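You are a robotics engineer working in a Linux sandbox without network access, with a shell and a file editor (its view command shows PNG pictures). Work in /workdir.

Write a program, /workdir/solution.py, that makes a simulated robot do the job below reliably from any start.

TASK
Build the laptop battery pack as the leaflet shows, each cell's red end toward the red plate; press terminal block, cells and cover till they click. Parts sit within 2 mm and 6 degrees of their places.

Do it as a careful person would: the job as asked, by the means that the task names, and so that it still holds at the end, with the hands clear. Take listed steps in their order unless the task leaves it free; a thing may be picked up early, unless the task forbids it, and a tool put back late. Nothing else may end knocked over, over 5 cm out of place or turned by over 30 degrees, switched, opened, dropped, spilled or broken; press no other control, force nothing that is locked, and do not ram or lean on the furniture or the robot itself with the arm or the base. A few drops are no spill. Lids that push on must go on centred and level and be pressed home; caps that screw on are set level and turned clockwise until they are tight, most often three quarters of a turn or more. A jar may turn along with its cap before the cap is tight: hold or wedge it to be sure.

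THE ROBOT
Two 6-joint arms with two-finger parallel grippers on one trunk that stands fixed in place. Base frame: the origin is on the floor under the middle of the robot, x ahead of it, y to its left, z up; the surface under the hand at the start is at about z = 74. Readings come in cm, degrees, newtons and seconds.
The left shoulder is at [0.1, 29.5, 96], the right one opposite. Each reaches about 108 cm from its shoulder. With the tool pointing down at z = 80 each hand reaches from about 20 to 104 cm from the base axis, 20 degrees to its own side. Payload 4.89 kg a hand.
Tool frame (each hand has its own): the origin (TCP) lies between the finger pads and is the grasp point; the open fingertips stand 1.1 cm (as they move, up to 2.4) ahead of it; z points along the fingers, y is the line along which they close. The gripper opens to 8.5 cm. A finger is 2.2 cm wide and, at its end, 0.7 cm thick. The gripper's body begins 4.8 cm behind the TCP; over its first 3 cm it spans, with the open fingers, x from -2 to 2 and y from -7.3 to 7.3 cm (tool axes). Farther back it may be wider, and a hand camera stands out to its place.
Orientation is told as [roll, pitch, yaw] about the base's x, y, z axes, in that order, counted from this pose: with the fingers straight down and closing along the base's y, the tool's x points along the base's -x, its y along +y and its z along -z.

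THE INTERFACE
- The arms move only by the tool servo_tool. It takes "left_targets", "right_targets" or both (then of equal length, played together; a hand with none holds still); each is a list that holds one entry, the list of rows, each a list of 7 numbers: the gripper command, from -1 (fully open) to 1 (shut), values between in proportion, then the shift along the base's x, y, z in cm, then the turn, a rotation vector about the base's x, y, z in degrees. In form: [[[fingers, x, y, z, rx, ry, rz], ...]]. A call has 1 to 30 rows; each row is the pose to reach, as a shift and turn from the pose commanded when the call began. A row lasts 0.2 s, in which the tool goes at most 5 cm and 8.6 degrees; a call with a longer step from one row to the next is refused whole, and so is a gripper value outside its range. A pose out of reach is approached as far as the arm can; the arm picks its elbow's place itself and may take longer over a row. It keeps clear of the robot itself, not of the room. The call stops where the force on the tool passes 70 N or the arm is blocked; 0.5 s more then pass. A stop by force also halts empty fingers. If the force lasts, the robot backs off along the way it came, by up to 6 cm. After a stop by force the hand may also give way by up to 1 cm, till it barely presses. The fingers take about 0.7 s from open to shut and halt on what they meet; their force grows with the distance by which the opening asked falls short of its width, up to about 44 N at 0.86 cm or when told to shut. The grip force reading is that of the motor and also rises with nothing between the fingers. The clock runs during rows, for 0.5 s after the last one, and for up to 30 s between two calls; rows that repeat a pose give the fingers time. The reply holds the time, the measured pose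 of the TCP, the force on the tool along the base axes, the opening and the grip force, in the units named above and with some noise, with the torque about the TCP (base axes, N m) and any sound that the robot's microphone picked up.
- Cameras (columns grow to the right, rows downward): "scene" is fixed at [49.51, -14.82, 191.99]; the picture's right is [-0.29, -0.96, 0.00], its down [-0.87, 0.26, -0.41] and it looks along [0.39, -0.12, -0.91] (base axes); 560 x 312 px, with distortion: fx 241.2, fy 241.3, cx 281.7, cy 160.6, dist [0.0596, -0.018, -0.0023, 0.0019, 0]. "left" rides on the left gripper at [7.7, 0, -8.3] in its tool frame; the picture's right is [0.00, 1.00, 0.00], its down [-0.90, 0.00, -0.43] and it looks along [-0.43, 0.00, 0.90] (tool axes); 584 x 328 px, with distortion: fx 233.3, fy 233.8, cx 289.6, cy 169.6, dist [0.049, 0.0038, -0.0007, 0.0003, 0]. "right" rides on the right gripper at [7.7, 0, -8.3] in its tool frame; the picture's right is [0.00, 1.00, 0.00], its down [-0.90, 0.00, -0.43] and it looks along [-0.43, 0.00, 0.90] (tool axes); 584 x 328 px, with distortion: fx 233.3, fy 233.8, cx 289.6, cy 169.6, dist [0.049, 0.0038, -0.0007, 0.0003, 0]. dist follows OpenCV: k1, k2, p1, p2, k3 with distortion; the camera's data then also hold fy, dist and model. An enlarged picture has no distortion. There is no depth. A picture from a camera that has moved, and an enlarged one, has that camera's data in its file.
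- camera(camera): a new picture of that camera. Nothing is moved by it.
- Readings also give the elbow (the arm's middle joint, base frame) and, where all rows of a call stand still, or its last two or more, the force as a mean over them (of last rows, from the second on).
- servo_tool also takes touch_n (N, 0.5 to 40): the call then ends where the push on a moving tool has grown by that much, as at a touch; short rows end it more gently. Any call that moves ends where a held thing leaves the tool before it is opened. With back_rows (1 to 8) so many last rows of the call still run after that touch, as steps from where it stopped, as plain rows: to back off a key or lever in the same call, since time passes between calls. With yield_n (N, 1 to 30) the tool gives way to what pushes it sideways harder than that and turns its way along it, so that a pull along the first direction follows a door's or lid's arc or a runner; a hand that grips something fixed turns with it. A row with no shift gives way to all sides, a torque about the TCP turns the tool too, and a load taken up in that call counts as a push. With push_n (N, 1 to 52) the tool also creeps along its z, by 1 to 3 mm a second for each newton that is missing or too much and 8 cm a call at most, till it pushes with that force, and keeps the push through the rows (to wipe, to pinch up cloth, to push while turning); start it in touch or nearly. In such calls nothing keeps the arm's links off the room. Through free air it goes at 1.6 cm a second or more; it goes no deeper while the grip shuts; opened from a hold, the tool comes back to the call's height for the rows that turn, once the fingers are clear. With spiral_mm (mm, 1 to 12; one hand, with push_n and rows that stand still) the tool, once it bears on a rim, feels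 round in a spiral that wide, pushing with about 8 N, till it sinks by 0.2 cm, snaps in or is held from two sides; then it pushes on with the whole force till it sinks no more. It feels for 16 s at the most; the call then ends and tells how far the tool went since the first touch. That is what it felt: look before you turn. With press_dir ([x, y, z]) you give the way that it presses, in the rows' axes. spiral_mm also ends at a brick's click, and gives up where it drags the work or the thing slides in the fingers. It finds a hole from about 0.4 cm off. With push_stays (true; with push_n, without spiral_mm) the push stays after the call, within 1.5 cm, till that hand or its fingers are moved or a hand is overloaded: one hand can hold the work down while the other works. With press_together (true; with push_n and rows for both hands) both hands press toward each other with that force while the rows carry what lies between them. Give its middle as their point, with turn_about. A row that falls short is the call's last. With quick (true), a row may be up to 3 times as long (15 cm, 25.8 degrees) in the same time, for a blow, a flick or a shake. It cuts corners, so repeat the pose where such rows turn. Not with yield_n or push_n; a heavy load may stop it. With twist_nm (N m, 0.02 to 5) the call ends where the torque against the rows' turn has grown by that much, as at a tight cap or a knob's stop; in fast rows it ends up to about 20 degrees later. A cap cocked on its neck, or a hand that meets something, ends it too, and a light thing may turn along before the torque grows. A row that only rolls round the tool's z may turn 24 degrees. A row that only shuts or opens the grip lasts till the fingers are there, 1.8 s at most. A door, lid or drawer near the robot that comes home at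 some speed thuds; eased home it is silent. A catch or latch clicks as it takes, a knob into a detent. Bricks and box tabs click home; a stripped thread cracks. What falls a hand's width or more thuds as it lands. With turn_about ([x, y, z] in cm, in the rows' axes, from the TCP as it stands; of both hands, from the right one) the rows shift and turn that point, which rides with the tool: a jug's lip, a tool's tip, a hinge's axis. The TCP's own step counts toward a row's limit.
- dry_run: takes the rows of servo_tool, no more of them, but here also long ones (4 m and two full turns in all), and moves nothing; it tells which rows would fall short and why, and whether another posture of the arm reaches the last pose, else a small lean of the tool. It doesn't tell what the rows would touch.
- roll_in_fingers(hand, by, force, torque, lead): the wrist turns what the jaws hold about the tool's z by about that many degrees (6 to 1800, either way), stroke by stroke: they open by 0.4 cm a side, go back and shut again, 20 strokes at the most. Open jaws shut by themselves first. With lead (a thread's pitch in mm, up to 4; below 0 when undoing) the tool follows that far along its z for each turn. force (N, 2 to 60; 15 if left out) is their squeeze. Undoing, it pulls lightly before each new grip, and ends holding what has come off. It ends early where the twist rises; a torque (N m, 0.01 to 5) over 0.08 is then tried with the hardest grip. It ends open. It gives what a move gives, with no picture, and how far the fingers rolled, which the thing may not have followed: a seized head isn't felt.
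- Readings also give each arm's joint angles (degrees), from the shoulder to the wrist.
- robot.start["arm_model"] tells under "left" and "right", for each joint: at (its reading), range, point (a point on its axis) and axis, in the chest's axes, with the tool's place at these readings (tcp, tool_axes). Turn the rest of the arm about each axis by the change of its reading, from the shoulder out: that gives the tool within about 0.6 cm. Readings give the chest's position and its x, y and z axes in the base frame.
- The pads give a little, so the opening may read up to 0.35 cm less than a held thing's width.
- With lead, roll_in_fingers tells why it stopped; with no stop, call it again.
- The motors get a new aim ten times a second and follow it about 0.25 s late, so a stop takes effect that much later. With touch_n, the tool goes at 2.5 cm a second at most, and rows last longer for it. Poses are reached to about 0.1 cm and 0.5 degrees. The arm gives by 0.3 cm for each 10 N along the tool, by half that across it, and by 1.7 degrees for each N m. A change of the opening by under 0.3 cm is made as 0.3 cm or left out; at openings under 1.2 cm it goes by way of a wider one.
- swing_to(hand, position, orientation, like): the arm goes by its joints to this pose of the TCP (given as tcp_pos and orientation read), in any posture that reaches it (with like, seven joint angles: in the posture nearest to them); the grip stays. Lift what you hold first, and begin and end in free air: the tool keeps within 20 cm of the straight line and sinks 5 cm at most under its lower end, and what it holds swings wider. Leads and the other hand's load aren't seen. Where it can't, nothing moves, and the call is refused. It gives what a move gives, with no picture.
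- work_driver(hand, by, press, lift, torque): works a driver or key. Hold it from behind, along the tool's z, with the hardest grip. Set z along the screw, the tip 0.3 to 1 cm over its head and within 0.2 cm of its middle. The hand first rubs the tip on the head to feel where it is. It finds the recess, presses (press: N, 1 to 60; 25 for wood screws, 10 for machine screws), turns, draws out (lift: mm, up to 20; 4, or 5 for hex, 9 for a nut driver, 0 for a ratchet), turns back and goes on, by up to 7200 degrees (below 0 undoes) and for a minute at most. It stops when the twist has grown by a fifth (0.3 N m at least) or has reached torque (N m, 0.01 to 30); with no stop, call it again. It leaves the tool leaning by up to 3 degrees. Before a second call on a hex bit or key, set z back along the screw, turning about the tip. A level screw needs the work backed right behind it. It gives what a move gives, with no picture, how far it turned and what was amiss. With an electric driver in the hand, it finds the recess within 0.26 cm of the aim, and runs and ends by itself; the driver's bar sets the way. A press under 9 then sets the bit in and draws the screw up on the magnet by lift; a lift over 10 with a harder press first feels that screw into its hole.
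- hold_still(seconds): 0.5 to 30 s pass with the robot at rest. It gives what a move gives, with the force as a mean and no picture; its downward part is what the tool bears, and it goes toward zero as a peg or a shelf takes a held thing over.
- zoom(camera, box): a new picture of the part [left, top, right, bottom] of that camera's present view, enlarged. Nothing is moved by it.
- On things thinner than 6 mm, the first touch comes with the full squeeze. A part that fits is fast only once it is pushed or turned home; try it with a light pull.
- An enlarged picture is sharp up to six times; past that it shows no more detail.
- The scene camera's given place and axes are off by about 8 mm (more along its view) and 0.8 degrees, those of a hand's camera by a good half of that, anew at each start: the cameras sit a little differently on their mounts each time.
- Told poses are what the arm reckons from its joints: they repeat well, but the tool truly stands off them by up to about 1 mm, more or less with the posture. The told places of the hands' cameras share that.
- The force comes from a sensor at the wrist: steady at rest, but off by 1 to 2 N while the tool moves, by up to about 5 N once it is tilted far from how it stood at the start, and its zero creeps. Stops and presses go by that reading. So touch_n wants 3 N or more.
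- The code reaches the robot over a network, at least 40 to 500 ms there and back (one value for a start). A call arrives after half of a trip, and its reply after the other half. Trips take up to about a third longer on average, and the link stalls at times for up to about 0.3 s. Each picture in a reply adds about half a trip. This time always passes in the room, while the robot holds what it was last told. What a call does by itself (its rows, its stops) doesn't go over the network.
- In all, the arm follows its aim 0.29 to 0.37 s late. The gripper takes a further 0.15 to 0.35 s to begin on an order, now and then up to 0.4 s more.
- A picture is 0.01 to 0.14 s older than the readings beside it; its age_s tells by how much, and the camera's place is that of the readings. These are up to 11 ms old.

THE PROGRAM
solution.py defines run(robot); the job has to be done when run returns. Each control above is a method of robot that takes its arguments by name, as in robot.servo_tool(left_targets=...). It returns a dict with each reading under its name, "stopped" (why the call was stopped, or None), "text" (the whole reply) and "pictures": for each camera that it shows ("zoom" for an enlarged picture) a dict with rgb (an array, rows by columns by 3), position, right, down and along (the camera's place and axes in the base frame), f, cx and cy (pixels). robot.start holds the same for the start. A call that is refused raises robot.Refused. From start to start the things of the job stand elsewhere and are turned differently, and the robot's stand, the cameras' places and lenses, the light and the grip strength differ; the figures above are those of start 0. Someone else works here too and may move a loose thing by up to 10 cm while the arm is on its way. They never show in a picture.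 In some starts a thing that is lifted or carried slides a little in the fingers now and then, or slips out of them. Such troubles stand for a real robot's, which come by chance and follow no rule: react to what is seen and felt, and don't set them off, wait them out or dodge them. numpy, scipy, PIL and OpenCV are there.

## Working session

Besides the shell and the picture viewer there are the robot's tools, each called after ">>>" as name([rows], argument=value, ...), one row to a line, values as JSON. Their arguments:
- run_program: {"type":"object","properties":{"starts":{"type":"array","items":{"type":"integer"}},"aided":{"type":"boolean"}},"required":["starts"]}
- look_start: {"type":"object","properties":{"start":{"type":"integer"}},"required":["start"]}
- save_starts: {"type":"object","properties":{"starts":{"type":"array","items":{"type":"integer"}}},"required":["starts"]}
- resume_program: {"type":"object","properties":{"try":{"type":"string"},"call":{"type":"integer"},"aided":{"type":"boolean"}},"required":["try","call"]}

Start 0 reads:
time: 0.0
left_tcp_pos: [55.94, 3.83, 104.66]
left_orientation: [-0.1, 0.0, 0.1]
left_wrist_force: [0.0, 0.0, 0.0]
left_ft_torque: [0.0, 0.0, 0.0]
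left_width: 8.51
left_grasp_force: 0.0
left_joint angles: [25.1, 17.7, 0.0, 83.5, 101.3, 90.0, 25.1]
left_elbow: [17.39, 35.9, 136.51]
right_tcp_pos: [55.48, -43.95, 107.37]
right_orientation: [0.0, -0.1, 0.0]
right_wrist_force: [0.0, 0.0, 0.0]
right_ft_torque: [0.0, 0.0, 0.0]
right_width: 8.51
right_grasp_force: 0.0
right_joint angles: [-17.9, -1.3, 0.0, 101.5, 100.3, 90.0, -17.9]
right_elbow: [5.28, -41.0, 138.49]
chest position: [-0.01, 0.0, 95.98]
chest axes: [[1.0, 0.0, 0.0], [0.0, 1.0, 0.0], [0.0, 0.0, 1.0]]
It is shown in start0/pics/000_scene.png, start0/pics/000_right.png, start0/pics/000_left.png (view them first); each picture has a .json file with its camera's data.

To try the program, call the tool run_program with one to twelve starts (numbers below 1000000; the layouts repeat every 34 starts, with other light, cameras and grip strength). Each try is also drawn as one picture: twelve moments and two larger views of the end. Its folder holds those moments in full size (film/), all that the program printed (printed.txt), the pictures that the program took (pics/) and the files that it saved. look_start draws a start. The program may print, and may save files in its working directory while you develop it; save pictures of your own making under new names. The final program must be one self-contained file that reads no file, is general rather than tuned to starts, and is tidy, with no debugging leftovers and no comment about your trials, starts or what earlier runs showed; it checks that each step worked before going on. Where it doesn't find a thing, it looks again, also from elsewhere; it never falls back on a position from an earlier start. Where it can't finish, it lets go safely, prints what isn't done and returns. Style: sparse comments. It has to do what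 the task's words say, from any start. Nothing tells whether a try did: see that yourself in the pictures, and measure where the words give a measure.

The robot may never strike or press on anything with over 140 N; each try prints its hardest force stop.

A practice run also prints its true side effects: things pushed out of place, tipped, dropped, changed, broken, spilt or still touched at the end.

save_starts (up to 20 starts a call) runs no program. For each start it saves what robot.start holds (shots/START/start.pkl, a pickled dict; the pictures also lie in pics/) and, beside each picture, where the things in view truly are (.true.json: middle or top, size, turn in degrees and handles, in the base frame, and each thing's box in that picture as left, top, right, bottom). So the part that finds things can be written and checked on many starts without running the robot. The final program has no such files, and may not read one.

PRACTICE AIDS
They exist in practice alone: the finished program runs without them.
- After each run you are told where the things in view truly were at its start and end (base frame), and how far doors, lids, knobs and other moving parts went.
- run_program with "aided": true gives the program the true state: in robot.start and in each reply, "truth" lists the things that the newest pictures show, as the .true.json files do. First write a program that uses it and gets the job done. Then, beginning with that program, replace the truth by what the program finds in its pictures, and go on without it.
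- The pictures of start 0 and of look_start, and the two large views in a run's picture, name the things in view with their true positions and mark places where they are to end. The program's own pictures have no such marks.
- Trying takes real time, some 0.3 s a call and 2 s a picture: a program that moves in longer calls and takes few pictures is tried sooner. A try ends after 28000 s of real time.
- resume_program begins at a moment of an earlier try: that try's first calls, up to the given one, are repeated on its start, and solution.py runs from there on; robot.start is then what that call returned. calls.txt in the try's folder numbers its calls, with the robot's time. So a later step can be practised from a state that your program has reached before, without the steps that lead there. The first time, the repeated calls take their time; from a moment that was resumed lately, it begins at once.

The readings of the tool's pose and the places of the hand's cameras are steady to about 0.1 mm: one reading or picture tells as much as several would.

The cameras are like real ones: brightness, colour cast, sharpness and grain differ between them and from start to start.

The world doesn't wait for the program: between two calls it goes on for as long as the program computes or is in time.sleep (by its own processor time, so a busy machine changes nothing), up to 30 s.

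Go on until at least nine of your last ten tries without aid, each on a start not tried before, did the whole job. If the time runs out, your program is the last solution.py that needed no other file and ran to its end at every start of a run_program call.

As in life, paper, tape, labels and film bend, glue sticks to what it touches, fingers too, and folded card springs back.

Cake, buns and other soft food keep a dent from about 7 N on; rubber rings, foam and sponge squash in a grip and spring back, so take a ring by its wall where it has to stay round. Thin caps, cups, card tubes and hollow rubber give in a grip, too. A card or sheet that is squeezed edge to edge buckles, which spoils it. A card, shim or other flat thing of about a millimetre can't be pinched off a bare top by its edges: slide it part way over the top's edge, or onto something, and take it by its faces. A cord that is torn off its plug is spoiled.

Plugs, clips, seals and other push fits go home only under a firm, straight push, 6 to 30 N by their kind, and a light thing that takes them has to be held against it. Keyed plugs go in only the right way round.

```bash
cd /workdir; ls -laR . | head -50; cat start0/pics/*.json; nproc; free -g; python3 -V; pip list 2>/dev/null | head -80
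```

```text
.:
total 16
drwxr-xr-x  4 agent agent 4096 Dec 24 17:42 .
drwxr-xr-x 22 root  root  4096 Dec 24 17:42 ..
drwxr-xr-x  2 agent agent 4096 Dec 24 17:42 pics
drwxr-xr-x  3 agent agent 4096 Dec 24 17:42 start0

./pics:
total 8
drwxr-xr-x 2 agent agent 4096 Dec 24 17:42 .
drwxr-xr-x 4 agent agent 4096 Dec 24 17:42 ..

./start0:
total 12
drwxr-xr-x 3 agent agent 4096 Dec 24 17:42 .
drwxr-xr-x 4 agent agent 4096 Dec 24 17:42 ..
drwxr-xr-x 2 agent agent 4096 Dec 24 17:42 pics

./start0/pics:
total 812
drwxr-xr-x 2 agent agent   4096 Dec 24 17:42 .
drwxr-xr-x 3 agent agent   4096 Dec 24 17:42 ..
-rw-r--r-- 1 agent agent    266 Jan  1  1970 000_left.json
-rw-r--r-- 1 agent agent 278922 Jan  1  1970 000_left.png
-rw-r--r-- 1 agent agent    271 Jan  1  1970 000_right.json
-rw-r--r-- 1 agent agent 261418 Jan  1  1970 000_right.png
-rw-r--r-- 1 agent agent    276 Jan  1  1970 000_scene.json
-rw-r--r-- 1 agent agent 262724 Jan  1  1970 000_scene.png
{"position": [48.32, 3.94, 113.04], "right": [-0.0007, 1.0, -0.001], "down": [0.9028, 0.0011, 0.43], "along": [0.43, -0.0006, -0.9028], "f": 233.3, "cx": 289.6, "cy": 169.6, "fy": 233.8, "dist": [0.049, 0.0038, -0.0007, 0.0003, 0], "model": "radial", "age_s": 0.048}{"position": [47.73, -43.95, 115.72], "right": [0.0009, 1.0, -0.0002], "down": [0.902, -0.0007, 0.4318], "along": [0.4318, -0.0006, -0.902], "f": 233.3, "cx": 289.6, "cy": 169.6, "fy": 233.8, "dist": [0.049, 0.0038, -0.0007, 0.0003, 0], "model": "radial", "age_s": 0.016}{"position": [49.51, -14.82, 191.99], "right": [-0.2876, -0.9577, 0.0], "down": [-0.8745, 0.2626, -0.4077], "along": [0.3904, -0.1173, -0.9131], "f": 241.2, "cx": 281.7, "cy": 160.6, "fy": 241.3, "dist": [0.0596, -0.018, -0.0023, 0.0019, 0], "model": "radial", "age_s": 0.068}2
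               total        used        free      shared  buff/cache   available
Mem:               3           0           3           0           0           3
Swap:              0           0           0
Python 3.13.15
```

View /workdir/start0/pics/000_scene.png

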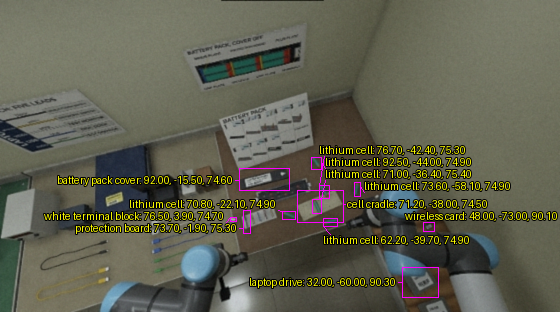

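View /workdir/start0/pics/000_left.png

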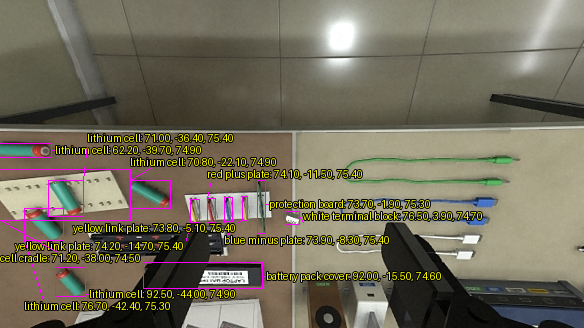

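View /workdir/start0/pics/000_right.png

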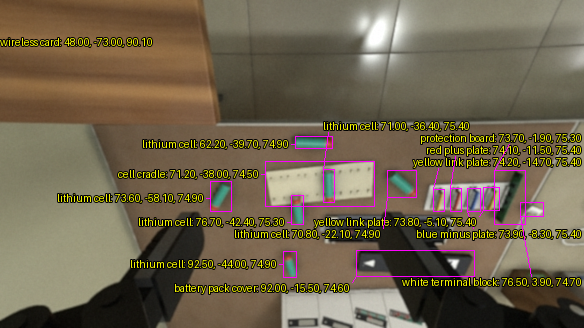

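>>> save_starts(starts=[0,1,2,3,4,5,6,7,8,9,10,11,12,13,14,15,16,17,18,19])

```text
shots/0: start.pkl, pics/000_scene.true.json, pics/000_right.true.json, pics/000_left.true.json
shots/1: start.pkl, pics/000_scene.true.json, pics/000_right.true.json, pics/000_left.true.json
shots/2: start.pkl, pics/000_scene.true.json, pics/000_right.true.json, pics/000_left.true.json
shots/3: start.pkl, pics/000_scene.true.json, pics/000_right.true.json, pics/000_left.true.json
shots/4: start.pkl, pics/000_scene.true.json, pics/000_right.true.json, pics/000_left.true.json
shots/5: start.pkl, pics/000_scene.true.json, pics/000_right.true.json, pics/000_left.true.json
shots/6: start.pkl, pics/000_scene.true.json, pics/000_right.true.json, pics/000_left.true.json
shots/7: start.pkl, pics/000_scene.true.json, pics/000_right.true.json, pics/000_left.true.json
shots/8: start.pkl, pics/000_scene.true.json, pics/000_right.true.json, pics/000_left.true.json
shots/9: start.pkl, pics/000_scene.true.json, pics/000_right.true.json, pics/000_left.true.json
shots/10: start.pkl, pics/000_scene.true.json, pics/000_right.true.json, pics/000_left.true.json
shots/11: start.pkl, pics/000_scene.true.json, pics/000_right.true.json, pics/000_left.true.json
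shots/12: start.pkl, pics/000_scene.true.json, pics/000_right.true.json, pics/000_left.true.json
shots/13: start.pkl, pics/000_scene.true.json, pics/000_right.true.json, pics/000_left.true.json
shots/14: start.pkl, pics/000_scene.true.json, pics/000_right.true.json, pics/000_left.true.json
shots/15: start.pkl, pics/000_scene.true.json, pics/000_right.true.json, pics/000_left.true.json
shots/16: start.pkl, pics/000_scene.true.json, pics/000_right.true.json, pics/000_left.true.json
shots/17: start.pkl, pics/000_scene.true.json, pics/000_right.true.json, pics/000_left.true.json
shots/18: start.pkl, pics/000_scene.true.json, pics/000_right.true.json, pics/000_left.true.json
shots/19: start.pkl, pics/000_scene.true.json, pics/000_right.true.json, pics/000_left.true.json
```

```bash
cd /workdir; ls; ls shots/0 shots/0/pics; cat shots/0/pics/*right*.true.json; python3 -c "
import pickle
d=pickle.load(open('shots/0/start.pkl','rb'))
for k,v in d.items():
    if k!='pictures': print(k,v)
    else:
        for c,p in v.items(): print(c,{a:(b if a!='rgb' else b.shape) for a,b in p.items()})
"; python3 -c "import cv2,scipy,numpy,PIL;print(cv2.__version__,scipy.__version__,numpy.__version__,PIL.__version__)"
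```

```text
pics
shots
start0
shots/0:
pics
start.pkl

shots/0/pics:
000_left.json
000_left.png
000_left.true.json
000_right.json
000_right.png
000_right.true.json
000_scene.json
000_scene.png
000_scene.true.json
{"time_s": 0.0, "things": [{"name": "blue minus plate", "centre": [73.9, -8.3, 75.4], "size": [0.4, 4.2, 1.8], "yaw": -87.0, "tilt": 0, "foot_top_z": [74.5, 76.2], "box": [467, 188, 480, 211]}, {"name": "yellow link plate", "centre": [74.2, -14.7, 75.4], "size": [0.4, 4.2, 1.8], "yaw": -87.0, "tilt": 0, "foot_top_z": [74.5, 76.2], "box": [433, 189, 444, 211]}, {"name": "yellow link plate", "centre": [73.8, -5.1, 75.4], "size": [0.4, 4.2, 1.8], "yaw": -87.0, "tilt": 0, "foot_top_z": [74.5, 76.2], "box": [483, 187, 499, 210]}, {"name": "red plus plate", "centre": [74.1, -11.5, 75.4], "size": [0.4, 4.2, 1.8], "yaw": -87.0, "tilt": 0, "foot_top_z": [74.5, 76.2], "box": [450, 188, 461, 211]}, {"name": "protection board", "centre": [73.7, -1.9, 75.3], "size": [11.0, 0.3, 1.7], "yaw": 3.0, "tilt": 0, "foot_top_z": [74.5, 76.2], "box": [494, 170, 525, 224]}, {"name": "white terminal block", "centre": [76.5, 3.9, 74.7], "size": [1.3, 2.6, 1.5], "yaw": -22.0, "tilt": 0, "foot_top_z": [74.0, 75.5], "box": [520, 202, 543, 216]}, {"name": "lithium cell", "centre": [62.2, -39.7, 74.9], "size": [6.5, 1.8, 1.8], "yaw": 87.0, "tilt": 0, "foot_top_z": [74.0, 75.8], "box": [295, 136, 332, 148]}, {"name": "lithium cell", "centre": [70.8, -22.1, 74.9], "size": [6.5, 1.8, 1.8], "yaw": 50.0, "tilt": 0, "foot_top_z": [74.0, 75.8], "box": [387, 170, 416, 197]}, {"name": "lithium cell", "centre": [71.0, -36.4, 75.4], "size": [6.5, 1.8, 1.8], "yaw": 6.0, "tilt": 6, "foot_top_z": [74.4, 76.4], "box": [323, 169, 334, 202]}, {"name": "lithium cell", "centre": [92.5, -44.0, 74.9], "size": [6.5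, 1.8, 1.8], "yaw": -167.0, "tilt": 0, "foot_top_z": [74.0, 75.8], "box": [283, 251, 296, 277]}, {"name": "lithium cell", "centre": [73.6, -58.1, 74.9], "size": [6.5, 1.8, 1.8], "yaw": -32.0, "tilt": 0, "foot_top_z": [74.0, 75.8], "box": [210, 181, 231, 211]}, {"name": "lithium cell", "centre": [76.7, -42.4, 75.3], "size": [6.5, 1.8, 1.8], "yaw": -173.0, "tilt": 7, "foot_top_z": [74.0, 76.6], "box": [291, 195, 303, 224]}, {"name": "battery pack cover", "centre": [92.0, -15.5, 74.6], "size": [24.8, 5.6, 1.2], "yaw": -91.0, "tilt": 0, "foot_top_z": [74.0, 75.2], "box": [356, 250, 474, 276]}, {"name": "laptop drive", "centre": [32.0, -60.0, 90.3], "size": [10.0, 7.0, 0.7], "yaw": -83.0, "tilt": 0, "foot_top_z": [90.0, 90.7]}, {"name": "wireless card", "centre": [48.0, -73.0, 90.1], "size": [3.0, 2.2, 0.3], "yaw": -83.0, "tilt": 0, "foot_top_z": [90.0, 90.3], "box": [-37, 26, -13, 59]}, {"name": "cell cradle", "centre": [71.2, -38.0, 74.5], "size": [20.8, 8.0, 1.0], "yaw": -84.0, "tilt": 0, "foot_top_z": [74.0, 75.0], "box": [265, 161, 374, 206]}]}stopped None
text time: 0.0
left_tcp_pos: [55.94, 3.83, 104.66]
left_orientation: [-0.1, 0.0, 0.1]
left_wrist_force: [0.0, 0.0, 0.0]
left_ft_torque: [0.0, 0.0, 0.0]
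left_width: 8.51
left_grasp_force: 0.0
left_joint angles: [25.1, 17.7, 0.0, 83.5, 101.3, 90.0, 25.1]
left_elbow: [17.39, 35.9, 136.51]
right_tcp_pos: [55.48, -43.95, 107.37]
right_orientation: [0.0, -0.1, 0.0]
right_wrist_force: [0.0, 0.0, 0.0]
right_ft_torque: [0.0, 0.0, 0.0]
right_width: 8.51
right_grasp_force: 0.0
right_joint angles: [-17.9, -1.3, 0.0, 101.5, 100.3, 90.0, -17.9]
right_elbow: [5.28, -41.0, 138.49]
chest position: [-0.01, 0.0, 95.98]
chest axes: [[1.0, 0.0, 0.0], [0.0, 1.0, 0.0], [0.0, 0.0, 1.0]]
time 0.0
left_tcp_pos [55.94, 3.83, 104.66]
left_orientation [-0.1, 0.0, 0.1]
left_wrist_force [0.0, 0.0, 0.0]
left_ft_torque [0.0, 0.0, 0.0]
left_width 8.51
left_grasp_force 0.0
left_joint angles [25.1, 17.7, 0.0, 83.5, 101.3, 90.0, 25.1]
left_elbow [17.39, 35.9, 136.51]
right_tcp_pos [55.48, -43.95, 107.37]
right_orientation [0.0, -0.1, 0.0]
right_wrist_force [0.0, 0.0, 0.0]
right_ft_torque [0.0, 0.0, 0.0]
right_width 8.51
right_grasp_force 0.0
right_joint angles [-17.9, -1.3, 0.0, 101.5, 100.3, 90.0, -17.9]
right_elbow [5.28, -41.0, 138.49]
chest position [-0.01, 0.0, 95.98]
chest axes [[1.0, 0.0, 0.0], [0.0, 1.0, 0.0], [0.0, 0.0, 1.0]]
scene {'position': array([ 49.51, -14.82, 191.99]), 'right': array([-0.2876, -0.9577,  0.    ]), 'down': array([-0.8745,  0.2626, -0.4077]), 'along': array([ 0.3904, -0.1173, -0.9131]), 'f': 241.2, 'cx': 281.7, 'cy': 160.6, 'fy': 241.3, 'dist': array([ 0.0596, -0.018 , -0.0023,  0.0019,  0.    ]), 'model': 'radial', 'age_s': 0.068, 'rgb': (312, 560, 3)}
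right {'position': array([ 47.73, -43.95, 115.72]), 'right': array([ 9.e-04,  1.e+00, -2.e-04]), 'down': array([ 9.020e-01, -7.000e-04,  4.318e-01]), 'along': array([ 4.318e-01, -6.000e-04, -9.020e-01]), 'f': 233.3, 'cx': 289.6, 'cy': 169.6, 'fy': 233.8, 'dist': array([ 0.049 ,  0.0038, -0.0007,  0.0003,  0.    ]), 'model': 'radial', 'age_s': 0.016, 'rgb': (328, 584, 3)}
left {'position': array([ 48.32,   3.94, 113.04]), 'right': array([-7.e-04,  1.e+00, -1.e-03]), 'down': array([0.9028, 0.0011, 0.43  ]), 'along': array([ 4.300e-01, -6.000e-04, -9.028e-01]), 'f': 233.3, 'cx': 289.6, 'cy': 169.6, 'fy': 233.8, 'dist': array([ 0.049 ,  0.0038, -0.0007,  0.0003,  0.    ]), 'model': 'radial', 'age_s': 0.048, 'rgb': (328, 584, 3)}
arm_model {'left': {'at': [25.06, 17.73, 0.0, 83.48, 101.27, 89.96, 25.11], 'range': [[-170.0, 170.0], [-95.0, 112.0], [0.0, 0.0], [2.0, 164.0], [-66.0, 273.0], [-170.0, 170.0], [-175.0, 175.0]], 'point': [[6.0, 42.0, 0.0], [0.16, 29.5, 0.0], [0.16, 29.5, 0.0], [17.43, 35.88, 40.48], [52.26, 19.6, 32.85], [46.88, 8.09, 32.85], [55.95, 3.85, 22.86]], 'axis': [[0.0, 0.0, -1.0], [0.4235, 0.9059, 0.0], [0.0, 0.0, 0.0], [0.4235, 0.9059, 0.0], [-0.4235, -0.9059, 0.0], [0.9059, -0.4235, 0.0009], [-0.0005, 0.001, 1.0]], 'slides': [False, False, False, False, False, False, False], 'tcp': [55.95, 3.83, 8.66], 'tool_axes': [[-1.0, -0.0009, -0.0005], [-0.0009, 1.0, -0.001], [0.0005, -0.001, -1.0]]}, 'right': {'at': [-17.94, -1.34, 0.0, 101.53, 100.33, 89.98, -17.9], 'range': [[-170.0, 170.0], [-95.0, 112.0], [0.0, 0.0], [2.0, 164.0], [-66.0, 273.0], [-170.0, 170.0], [-175.0, 175.0]], 'point': [[6.0, -42.0, 0.0], [10.25, -28.87, 0.0], [10.25, -28.87, 0.0], [5.27, -41.03, 42.49], [41.98, -52.92, 35.55], [45.89, -40.83, 35.55], [55.43, -43.92, 25.57]], 'axis': [[0.0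, 0.0, 1.0], [0.3081, 0.9514, 0.0], [0.0, 0.0, 0.0], [0.3081, 0.9514, 0.0], [-0.3081, -0.9514, 0.0], [-0.9514, 0.3081, -0.0024], [0.0024, -0.0005, -1.0]], 'slides': [False, False, False, False, False, False, False], 'tcp': [55.46, -43.93, 11.37], 'tool_axes': [[-1.0, 0.0008, -0.0024], [0.0008, 1.0, -0.0005], [0.0024, -0.0005, -1.0]]}}
4.12.0 1.16.1 2.3.5 12.3.0
```

```bash
cd /workdir; cat > solution.py <<'EOF'
from PIL import Image
def run(robot):
    def z(cam, box, name):
        r = robot.zoom(camera=cam, box=box)
        p = r["pictures"]["zoom"]
        Image.fromarray(p["rgb"]).save(name + ".png")
        print(name, {k: v for k, v in p.items() if k != "rgb"}, p["rgb"].shape, r["text"][:200])
    z("scene", [215, 85, 320, 170], "leaf")
    z("scene", [220, 95, 270, 130], "leaf1")
    z("scene", [265, 90, 315, 125], "leaf2")
    z("scene", [225, 125, 275, 165], "leaf3")
    z("scene", [268, 118, 318, 158], "leaf4")
    z("scene", [180, 20, 310, 100], "poster")
    z("scene", [220, 150, 370, 240], "parts")
    z("right", [250, 280, 480, 328], "leafr")
    z("right", [320, 190, 480, 280], "tray")
    z("left", [80, 180, 280, 300], "trayl")
EOF
python3 - <<'EOF'
from PIL import Image
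W=Image.new('RGB',(560*3,312*4))
for i in range(12):
    W.paste(Image.open(f'/workdir/shots/{i}/pics/000_scene.png').resize((560,312)),(560*(i%3),312*(i//3)))
W.save('/tmp/m.png')
EOF
```

```text
(no output)
```

>>> run_program(starts=[0], aided=true)

```text
start 0: the program ran to its end; ended at 4 s after 10 calls; force stops 0; side effects: none; picture: runs/002_start0/film.png
truly, at the start (base frame, cm): blue minus plate middle [73.9, -8.3, 75.4], turned -87.0 degrees; yellow link plate middle [74.2, -14.7, 75.4], turned -87.0 degrees; yellow link plate middle [73.8, -5.1, 75.4], turned -87.0 degrees; red plus plate middle [74.1, -11.5, 75.4], turned -87.0 degrees; protection board middle [73.7, -1.9, 75.3], turned 3.0 degrees; white terminal block middle [76.5, 3.9, 74.7], turned -22.0 degrees; lithium cell middle [62.2, -39.7, 74.9], turned 87.0 degrees; lithium cell middle [70.8, -22.1, 74.9], turned 50.0 degrees; lithium cell middle [71.0, -36.4, 75.4], turned 6.0 degrees; lithium cell middle [92.5, -44.0, 74.9], turned -167.0 degrees; lithium cell middle [73.6, -58.1, 74.9], turned -32.0 degrees; lithium cell middle [76.7, -42.4, 75.3], turned -173.0 degrees; battery pack cover middle [92.0, -15.5, 74.6], turned -91.0 degrees; laptop drive middle [32.0, -60.0, 90.3], turned -83.0 degrees; wireless card middle [48.0, -73.0, 90.1], turned -83.0 degrees; cell cradle middle [71.2, -38.0, 74.5], turned -84.0 degrees
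truly, at the end (base frame, cm): blue minus plate middle [73.9, -8.3, 75.4], turned -87.0 degrees; yellow link plate middle [74.2, -14.7, 75.4], turned -87.0 degrees; yellow link plate middle [73.8, -5.1, 75.4], turned -87.0 degrees; red plus plate middle [74.1, -11.5, 75.4], turned -87.0 degrees; protection board middle [73.7, -1.9, 75.3], turned 3.0 degrees; white terminal block middle [76.5, 3.9, 74.7], turned -22.0 degrees; lithium cell middle [62.2, -39.7, 74.9], turned 87.0 degrees; lithium cell middle [70.8, -22.1, 74.9], turned 50.0 degrees; lithium cell middle [71.0, -36.4, 75.4], turned 6.0 degrees; lithium cell middle [92.5, -44.0, 74.9], turned -167.0 degrees; lithium cell middle [73.6, -58.1, 74.9], turned -32.0 degrees; lithium cell middle [76.7, -42.4, 75.3], turned -173.0 degrees; battery pack cover middle [92.0, -15.5, 74.6], turned -91.0 degrees; laptop drive middle [32.0, -60.0, 90.3], turned -83.0 degrees; wireless card middle [48.0, -73.0, 90.1], turned -83.0 degrees; cell cradle middle [71.2, -38.0, 74.5], turned -84.0 degrees
, 3) 8.98 times; it has an f, cx and cy of its own
leaf2 {'position': array([ 49.51, -14.82, 191.99]), 'right': array([-0.2876, -0.9577,  0.    ]), 'down': array([-0.8745,  0.2626, -0.4077]), 'along': array([ 0.3904, -0.1173, -0.9131]), 'f': 2170.6, 'cx': 205.7, 'cy': 630.7, 'age_s': 0.074} (312, 560, 3) 9.00 times; it has an f, cx and cy of its own
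leaf3 {'position': array([ 49.51, -14.82, 191.99]), 'right': array([-0.2876, -0.9577,  0.    ]), 'down': array([-0.8745,  0.2626, -0.4077]), 'along': array([ 0.3904, -0.1173, -0.9131]), 'f': 1884.7, 'cx': 527.3, 'cy': 277.5, 'age_s': 0.094} (312, 560, 3) 7.81 times; it has an f, cx and cy of its own
leaf4 {'position': array([ 49.51, -14.82, 191.99]), 'right': array([-0.2876, -0.9577,  0.    ]), 'down': array([-0.8745,  0.2626, -0.4077]), 'along': array([ 0.3904, -0.1173, -0.9131]), 'f': 1884.7, 'cx': 191.8, 'cy': 331.6, 'age_s': 0.054} (312, 560, 3) 7.81 times; it has an f, cx and cy of its own
poster {'position': array([ 49.51, -14.82, 191.99]), 'right': array([-0.2876, -0.9577,  0.    ]), 'down': array([-0.8745,  0.2626, -0.4077]), 'along': array([ 0.3904, -0.1173, -0.9131]), 'f': 966.4, 'cx': 425.0, 'cy': 550.8, 'age_s': 0.097} (312, 560, 3) 4.01 times; it has an f, cx and cy of its own
parts {'position': array([ 49.51, -14.82, 191.99]), 'right': array([-0.2876, -0.9577,  0.    ]), 'down': array([-0.8745,  0.2626, -0.4077]), 'along': array([ 0.3904, -0.1173, -0.9131]), 'f': 839.3, 'cx': 234.9, 'cy': 36.7, 'age_s': 0.087} (312, 560, 3) 3.48 times; it has an f, cx and cy of its own
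leafr {'position': array([ 47.74, -43.95, 115.72]), 'right': array([ 9.e-04,  1.e+00, -2.e-04]), 'down': array([ 9.020e-01, -7.000e-04,  4.318e-01]), 'along': array([ 4.318e-01, -6.000e-04, -9.020e-01]), 'f': 614.4, 'cx': 103.1, 'cy': -108.7, 'age_s': 0.039} (327, 584, 3) 2.63 times; it has an f, cx and cy of its own
tray {'position': array([ 47.73, -43.94, 115.71]), 'right': array([ 9.e-04,  1.e+00, -2.e-04]), 'down': array([ 9.020e-01, -7.000e-04,  4.318e-01]), 'along': array([ 4.318e-01, -6.000e-04, -9.020e-01]), 'f': 856.3, 'cx': -101.3, 'cy': -72.8, 'age_s': 0.026} (327, 584, 3) 3.67 times; it has an f, cx and cy of its own
trayl {'position': array([ 48.32,   3.94, 113.04]), 'right': array([-7.0e-04,  1.0e+00, -1.1e-03]), 'down': array([0.9028, 0.0011, 0.43  ]), 'along': array([ 4.300e-01, -6.000e-04, -9.028e-01]), 'f': 646.3, 'cx': 584.7, 'cy': -28.2, 'age_s': 0.025} (327, 584, 3) 2.77 times; it has an f, cx and cy of its own
```

View /tmp/m.png

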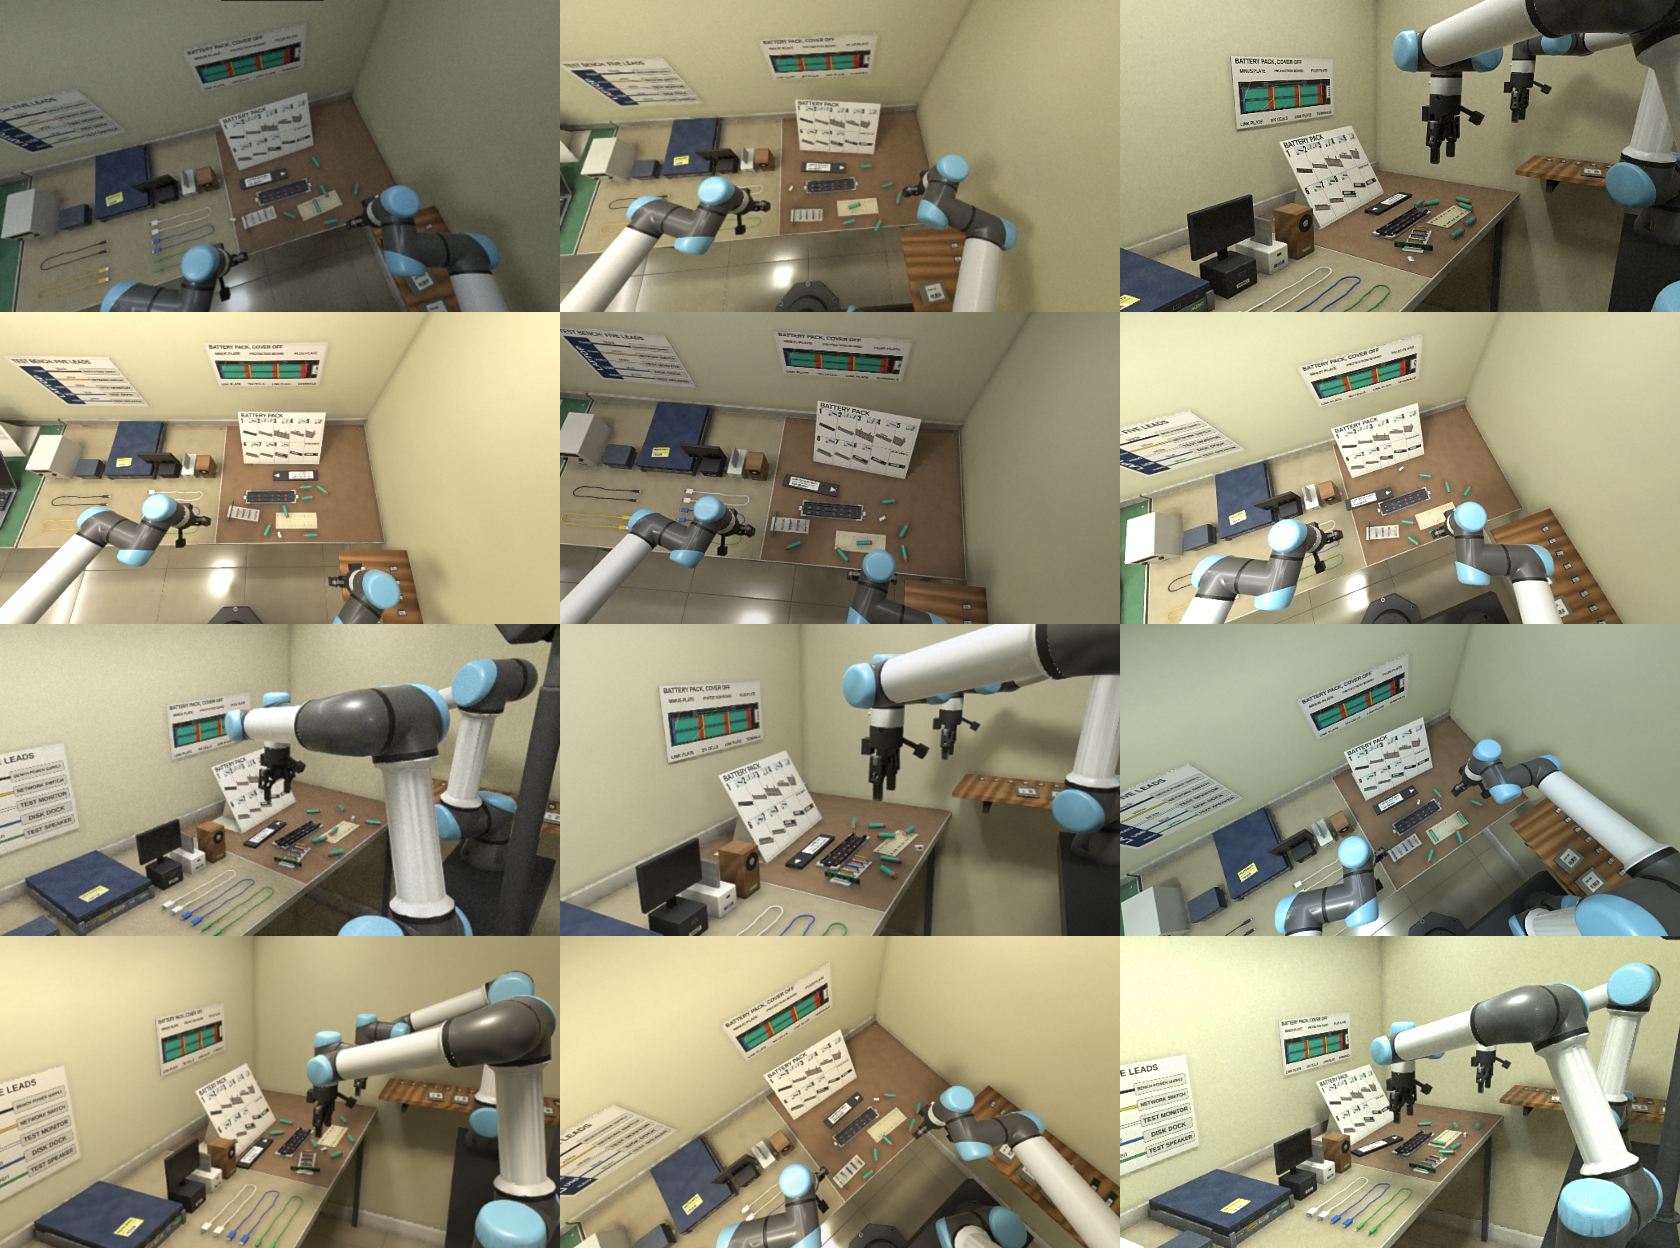

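```bash
cd /workdir; ls -R runs/002_start0 | head -60; cat runs/002_start0/calls.txt; cat > /tmp/mont.py <<'EOF'
import sys
from PIL import Image
out=sys.argv[1]; cols=int(sys.argv[2]); sc=float(sys.argv[3]); fs=sys.argv[4:]
ims=[Image.open(f).convert('RGB') for f in fs]
w=int(max(i.width for i in ims)*sc); h=int(max(i.height for i in ims)*sc)
W=Image.new('RGB',(w*cols,h*((len(ims)+cols-1)//cols)))
for k,i in enumerate(ims): W.paste(i.resize((int(i.width*sc),int(i.height*sc)),Image.BICUBIC),(w*(k%cols),h*(k//cols)))
W.save(out)
EOF
cd runs/002_start0; python3 /tmp/mont.py /tmp/m.png 2 1.5 leaf1.png leaf2.png leaf3.png leaf4.png poster.png parts.png
```

```text
runs/002_start0:
calls.txt
film
film.png
leaf.png
leaf1.png
leaf2.png
leaf3.png
leaf4.png
leafr.png
parts.png
pics
poster.png
printed.txt
solution.py
tray.png
trayl.png

runs/002_start0/film:
00_0s.png
01_0s.png
02_0s.png
03_0s.png
04_0s.png
05_0s.png
06_4s.png
07_4s.png
08_4s.png
09_4s.png
10_4s.png
11_4s.png

runs/002_start0/pics:
000_left.json
000_left.png
000_right.json
000_right.png
000_scene.json
000_scene.png
001_zoom.json
001_zoom.png
002_zoom.json
002_zoom.png
003_zoom.json
003_zoom.png
004_zoom.json
004_zoom.png
005_zoom.json
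005_zoom.png
006_zoom.json
006_zoom.png
007_zoom.json
007_zoom.png
008_zoom.json
008_zoom.png
009_zoom.json
009_zoom.png
010_zoom.json
010_zoom.png
1 0.3 s zoom
2 0.8 s zoom
3 1.1 s zoom
4 1.6 s zoom
5 1.9 s zoom
6 2.4 s zoom
7 2.8 s zoom
8 3.2 s zoom
9 3.6 s zoom
10 4.0 s zoom
```

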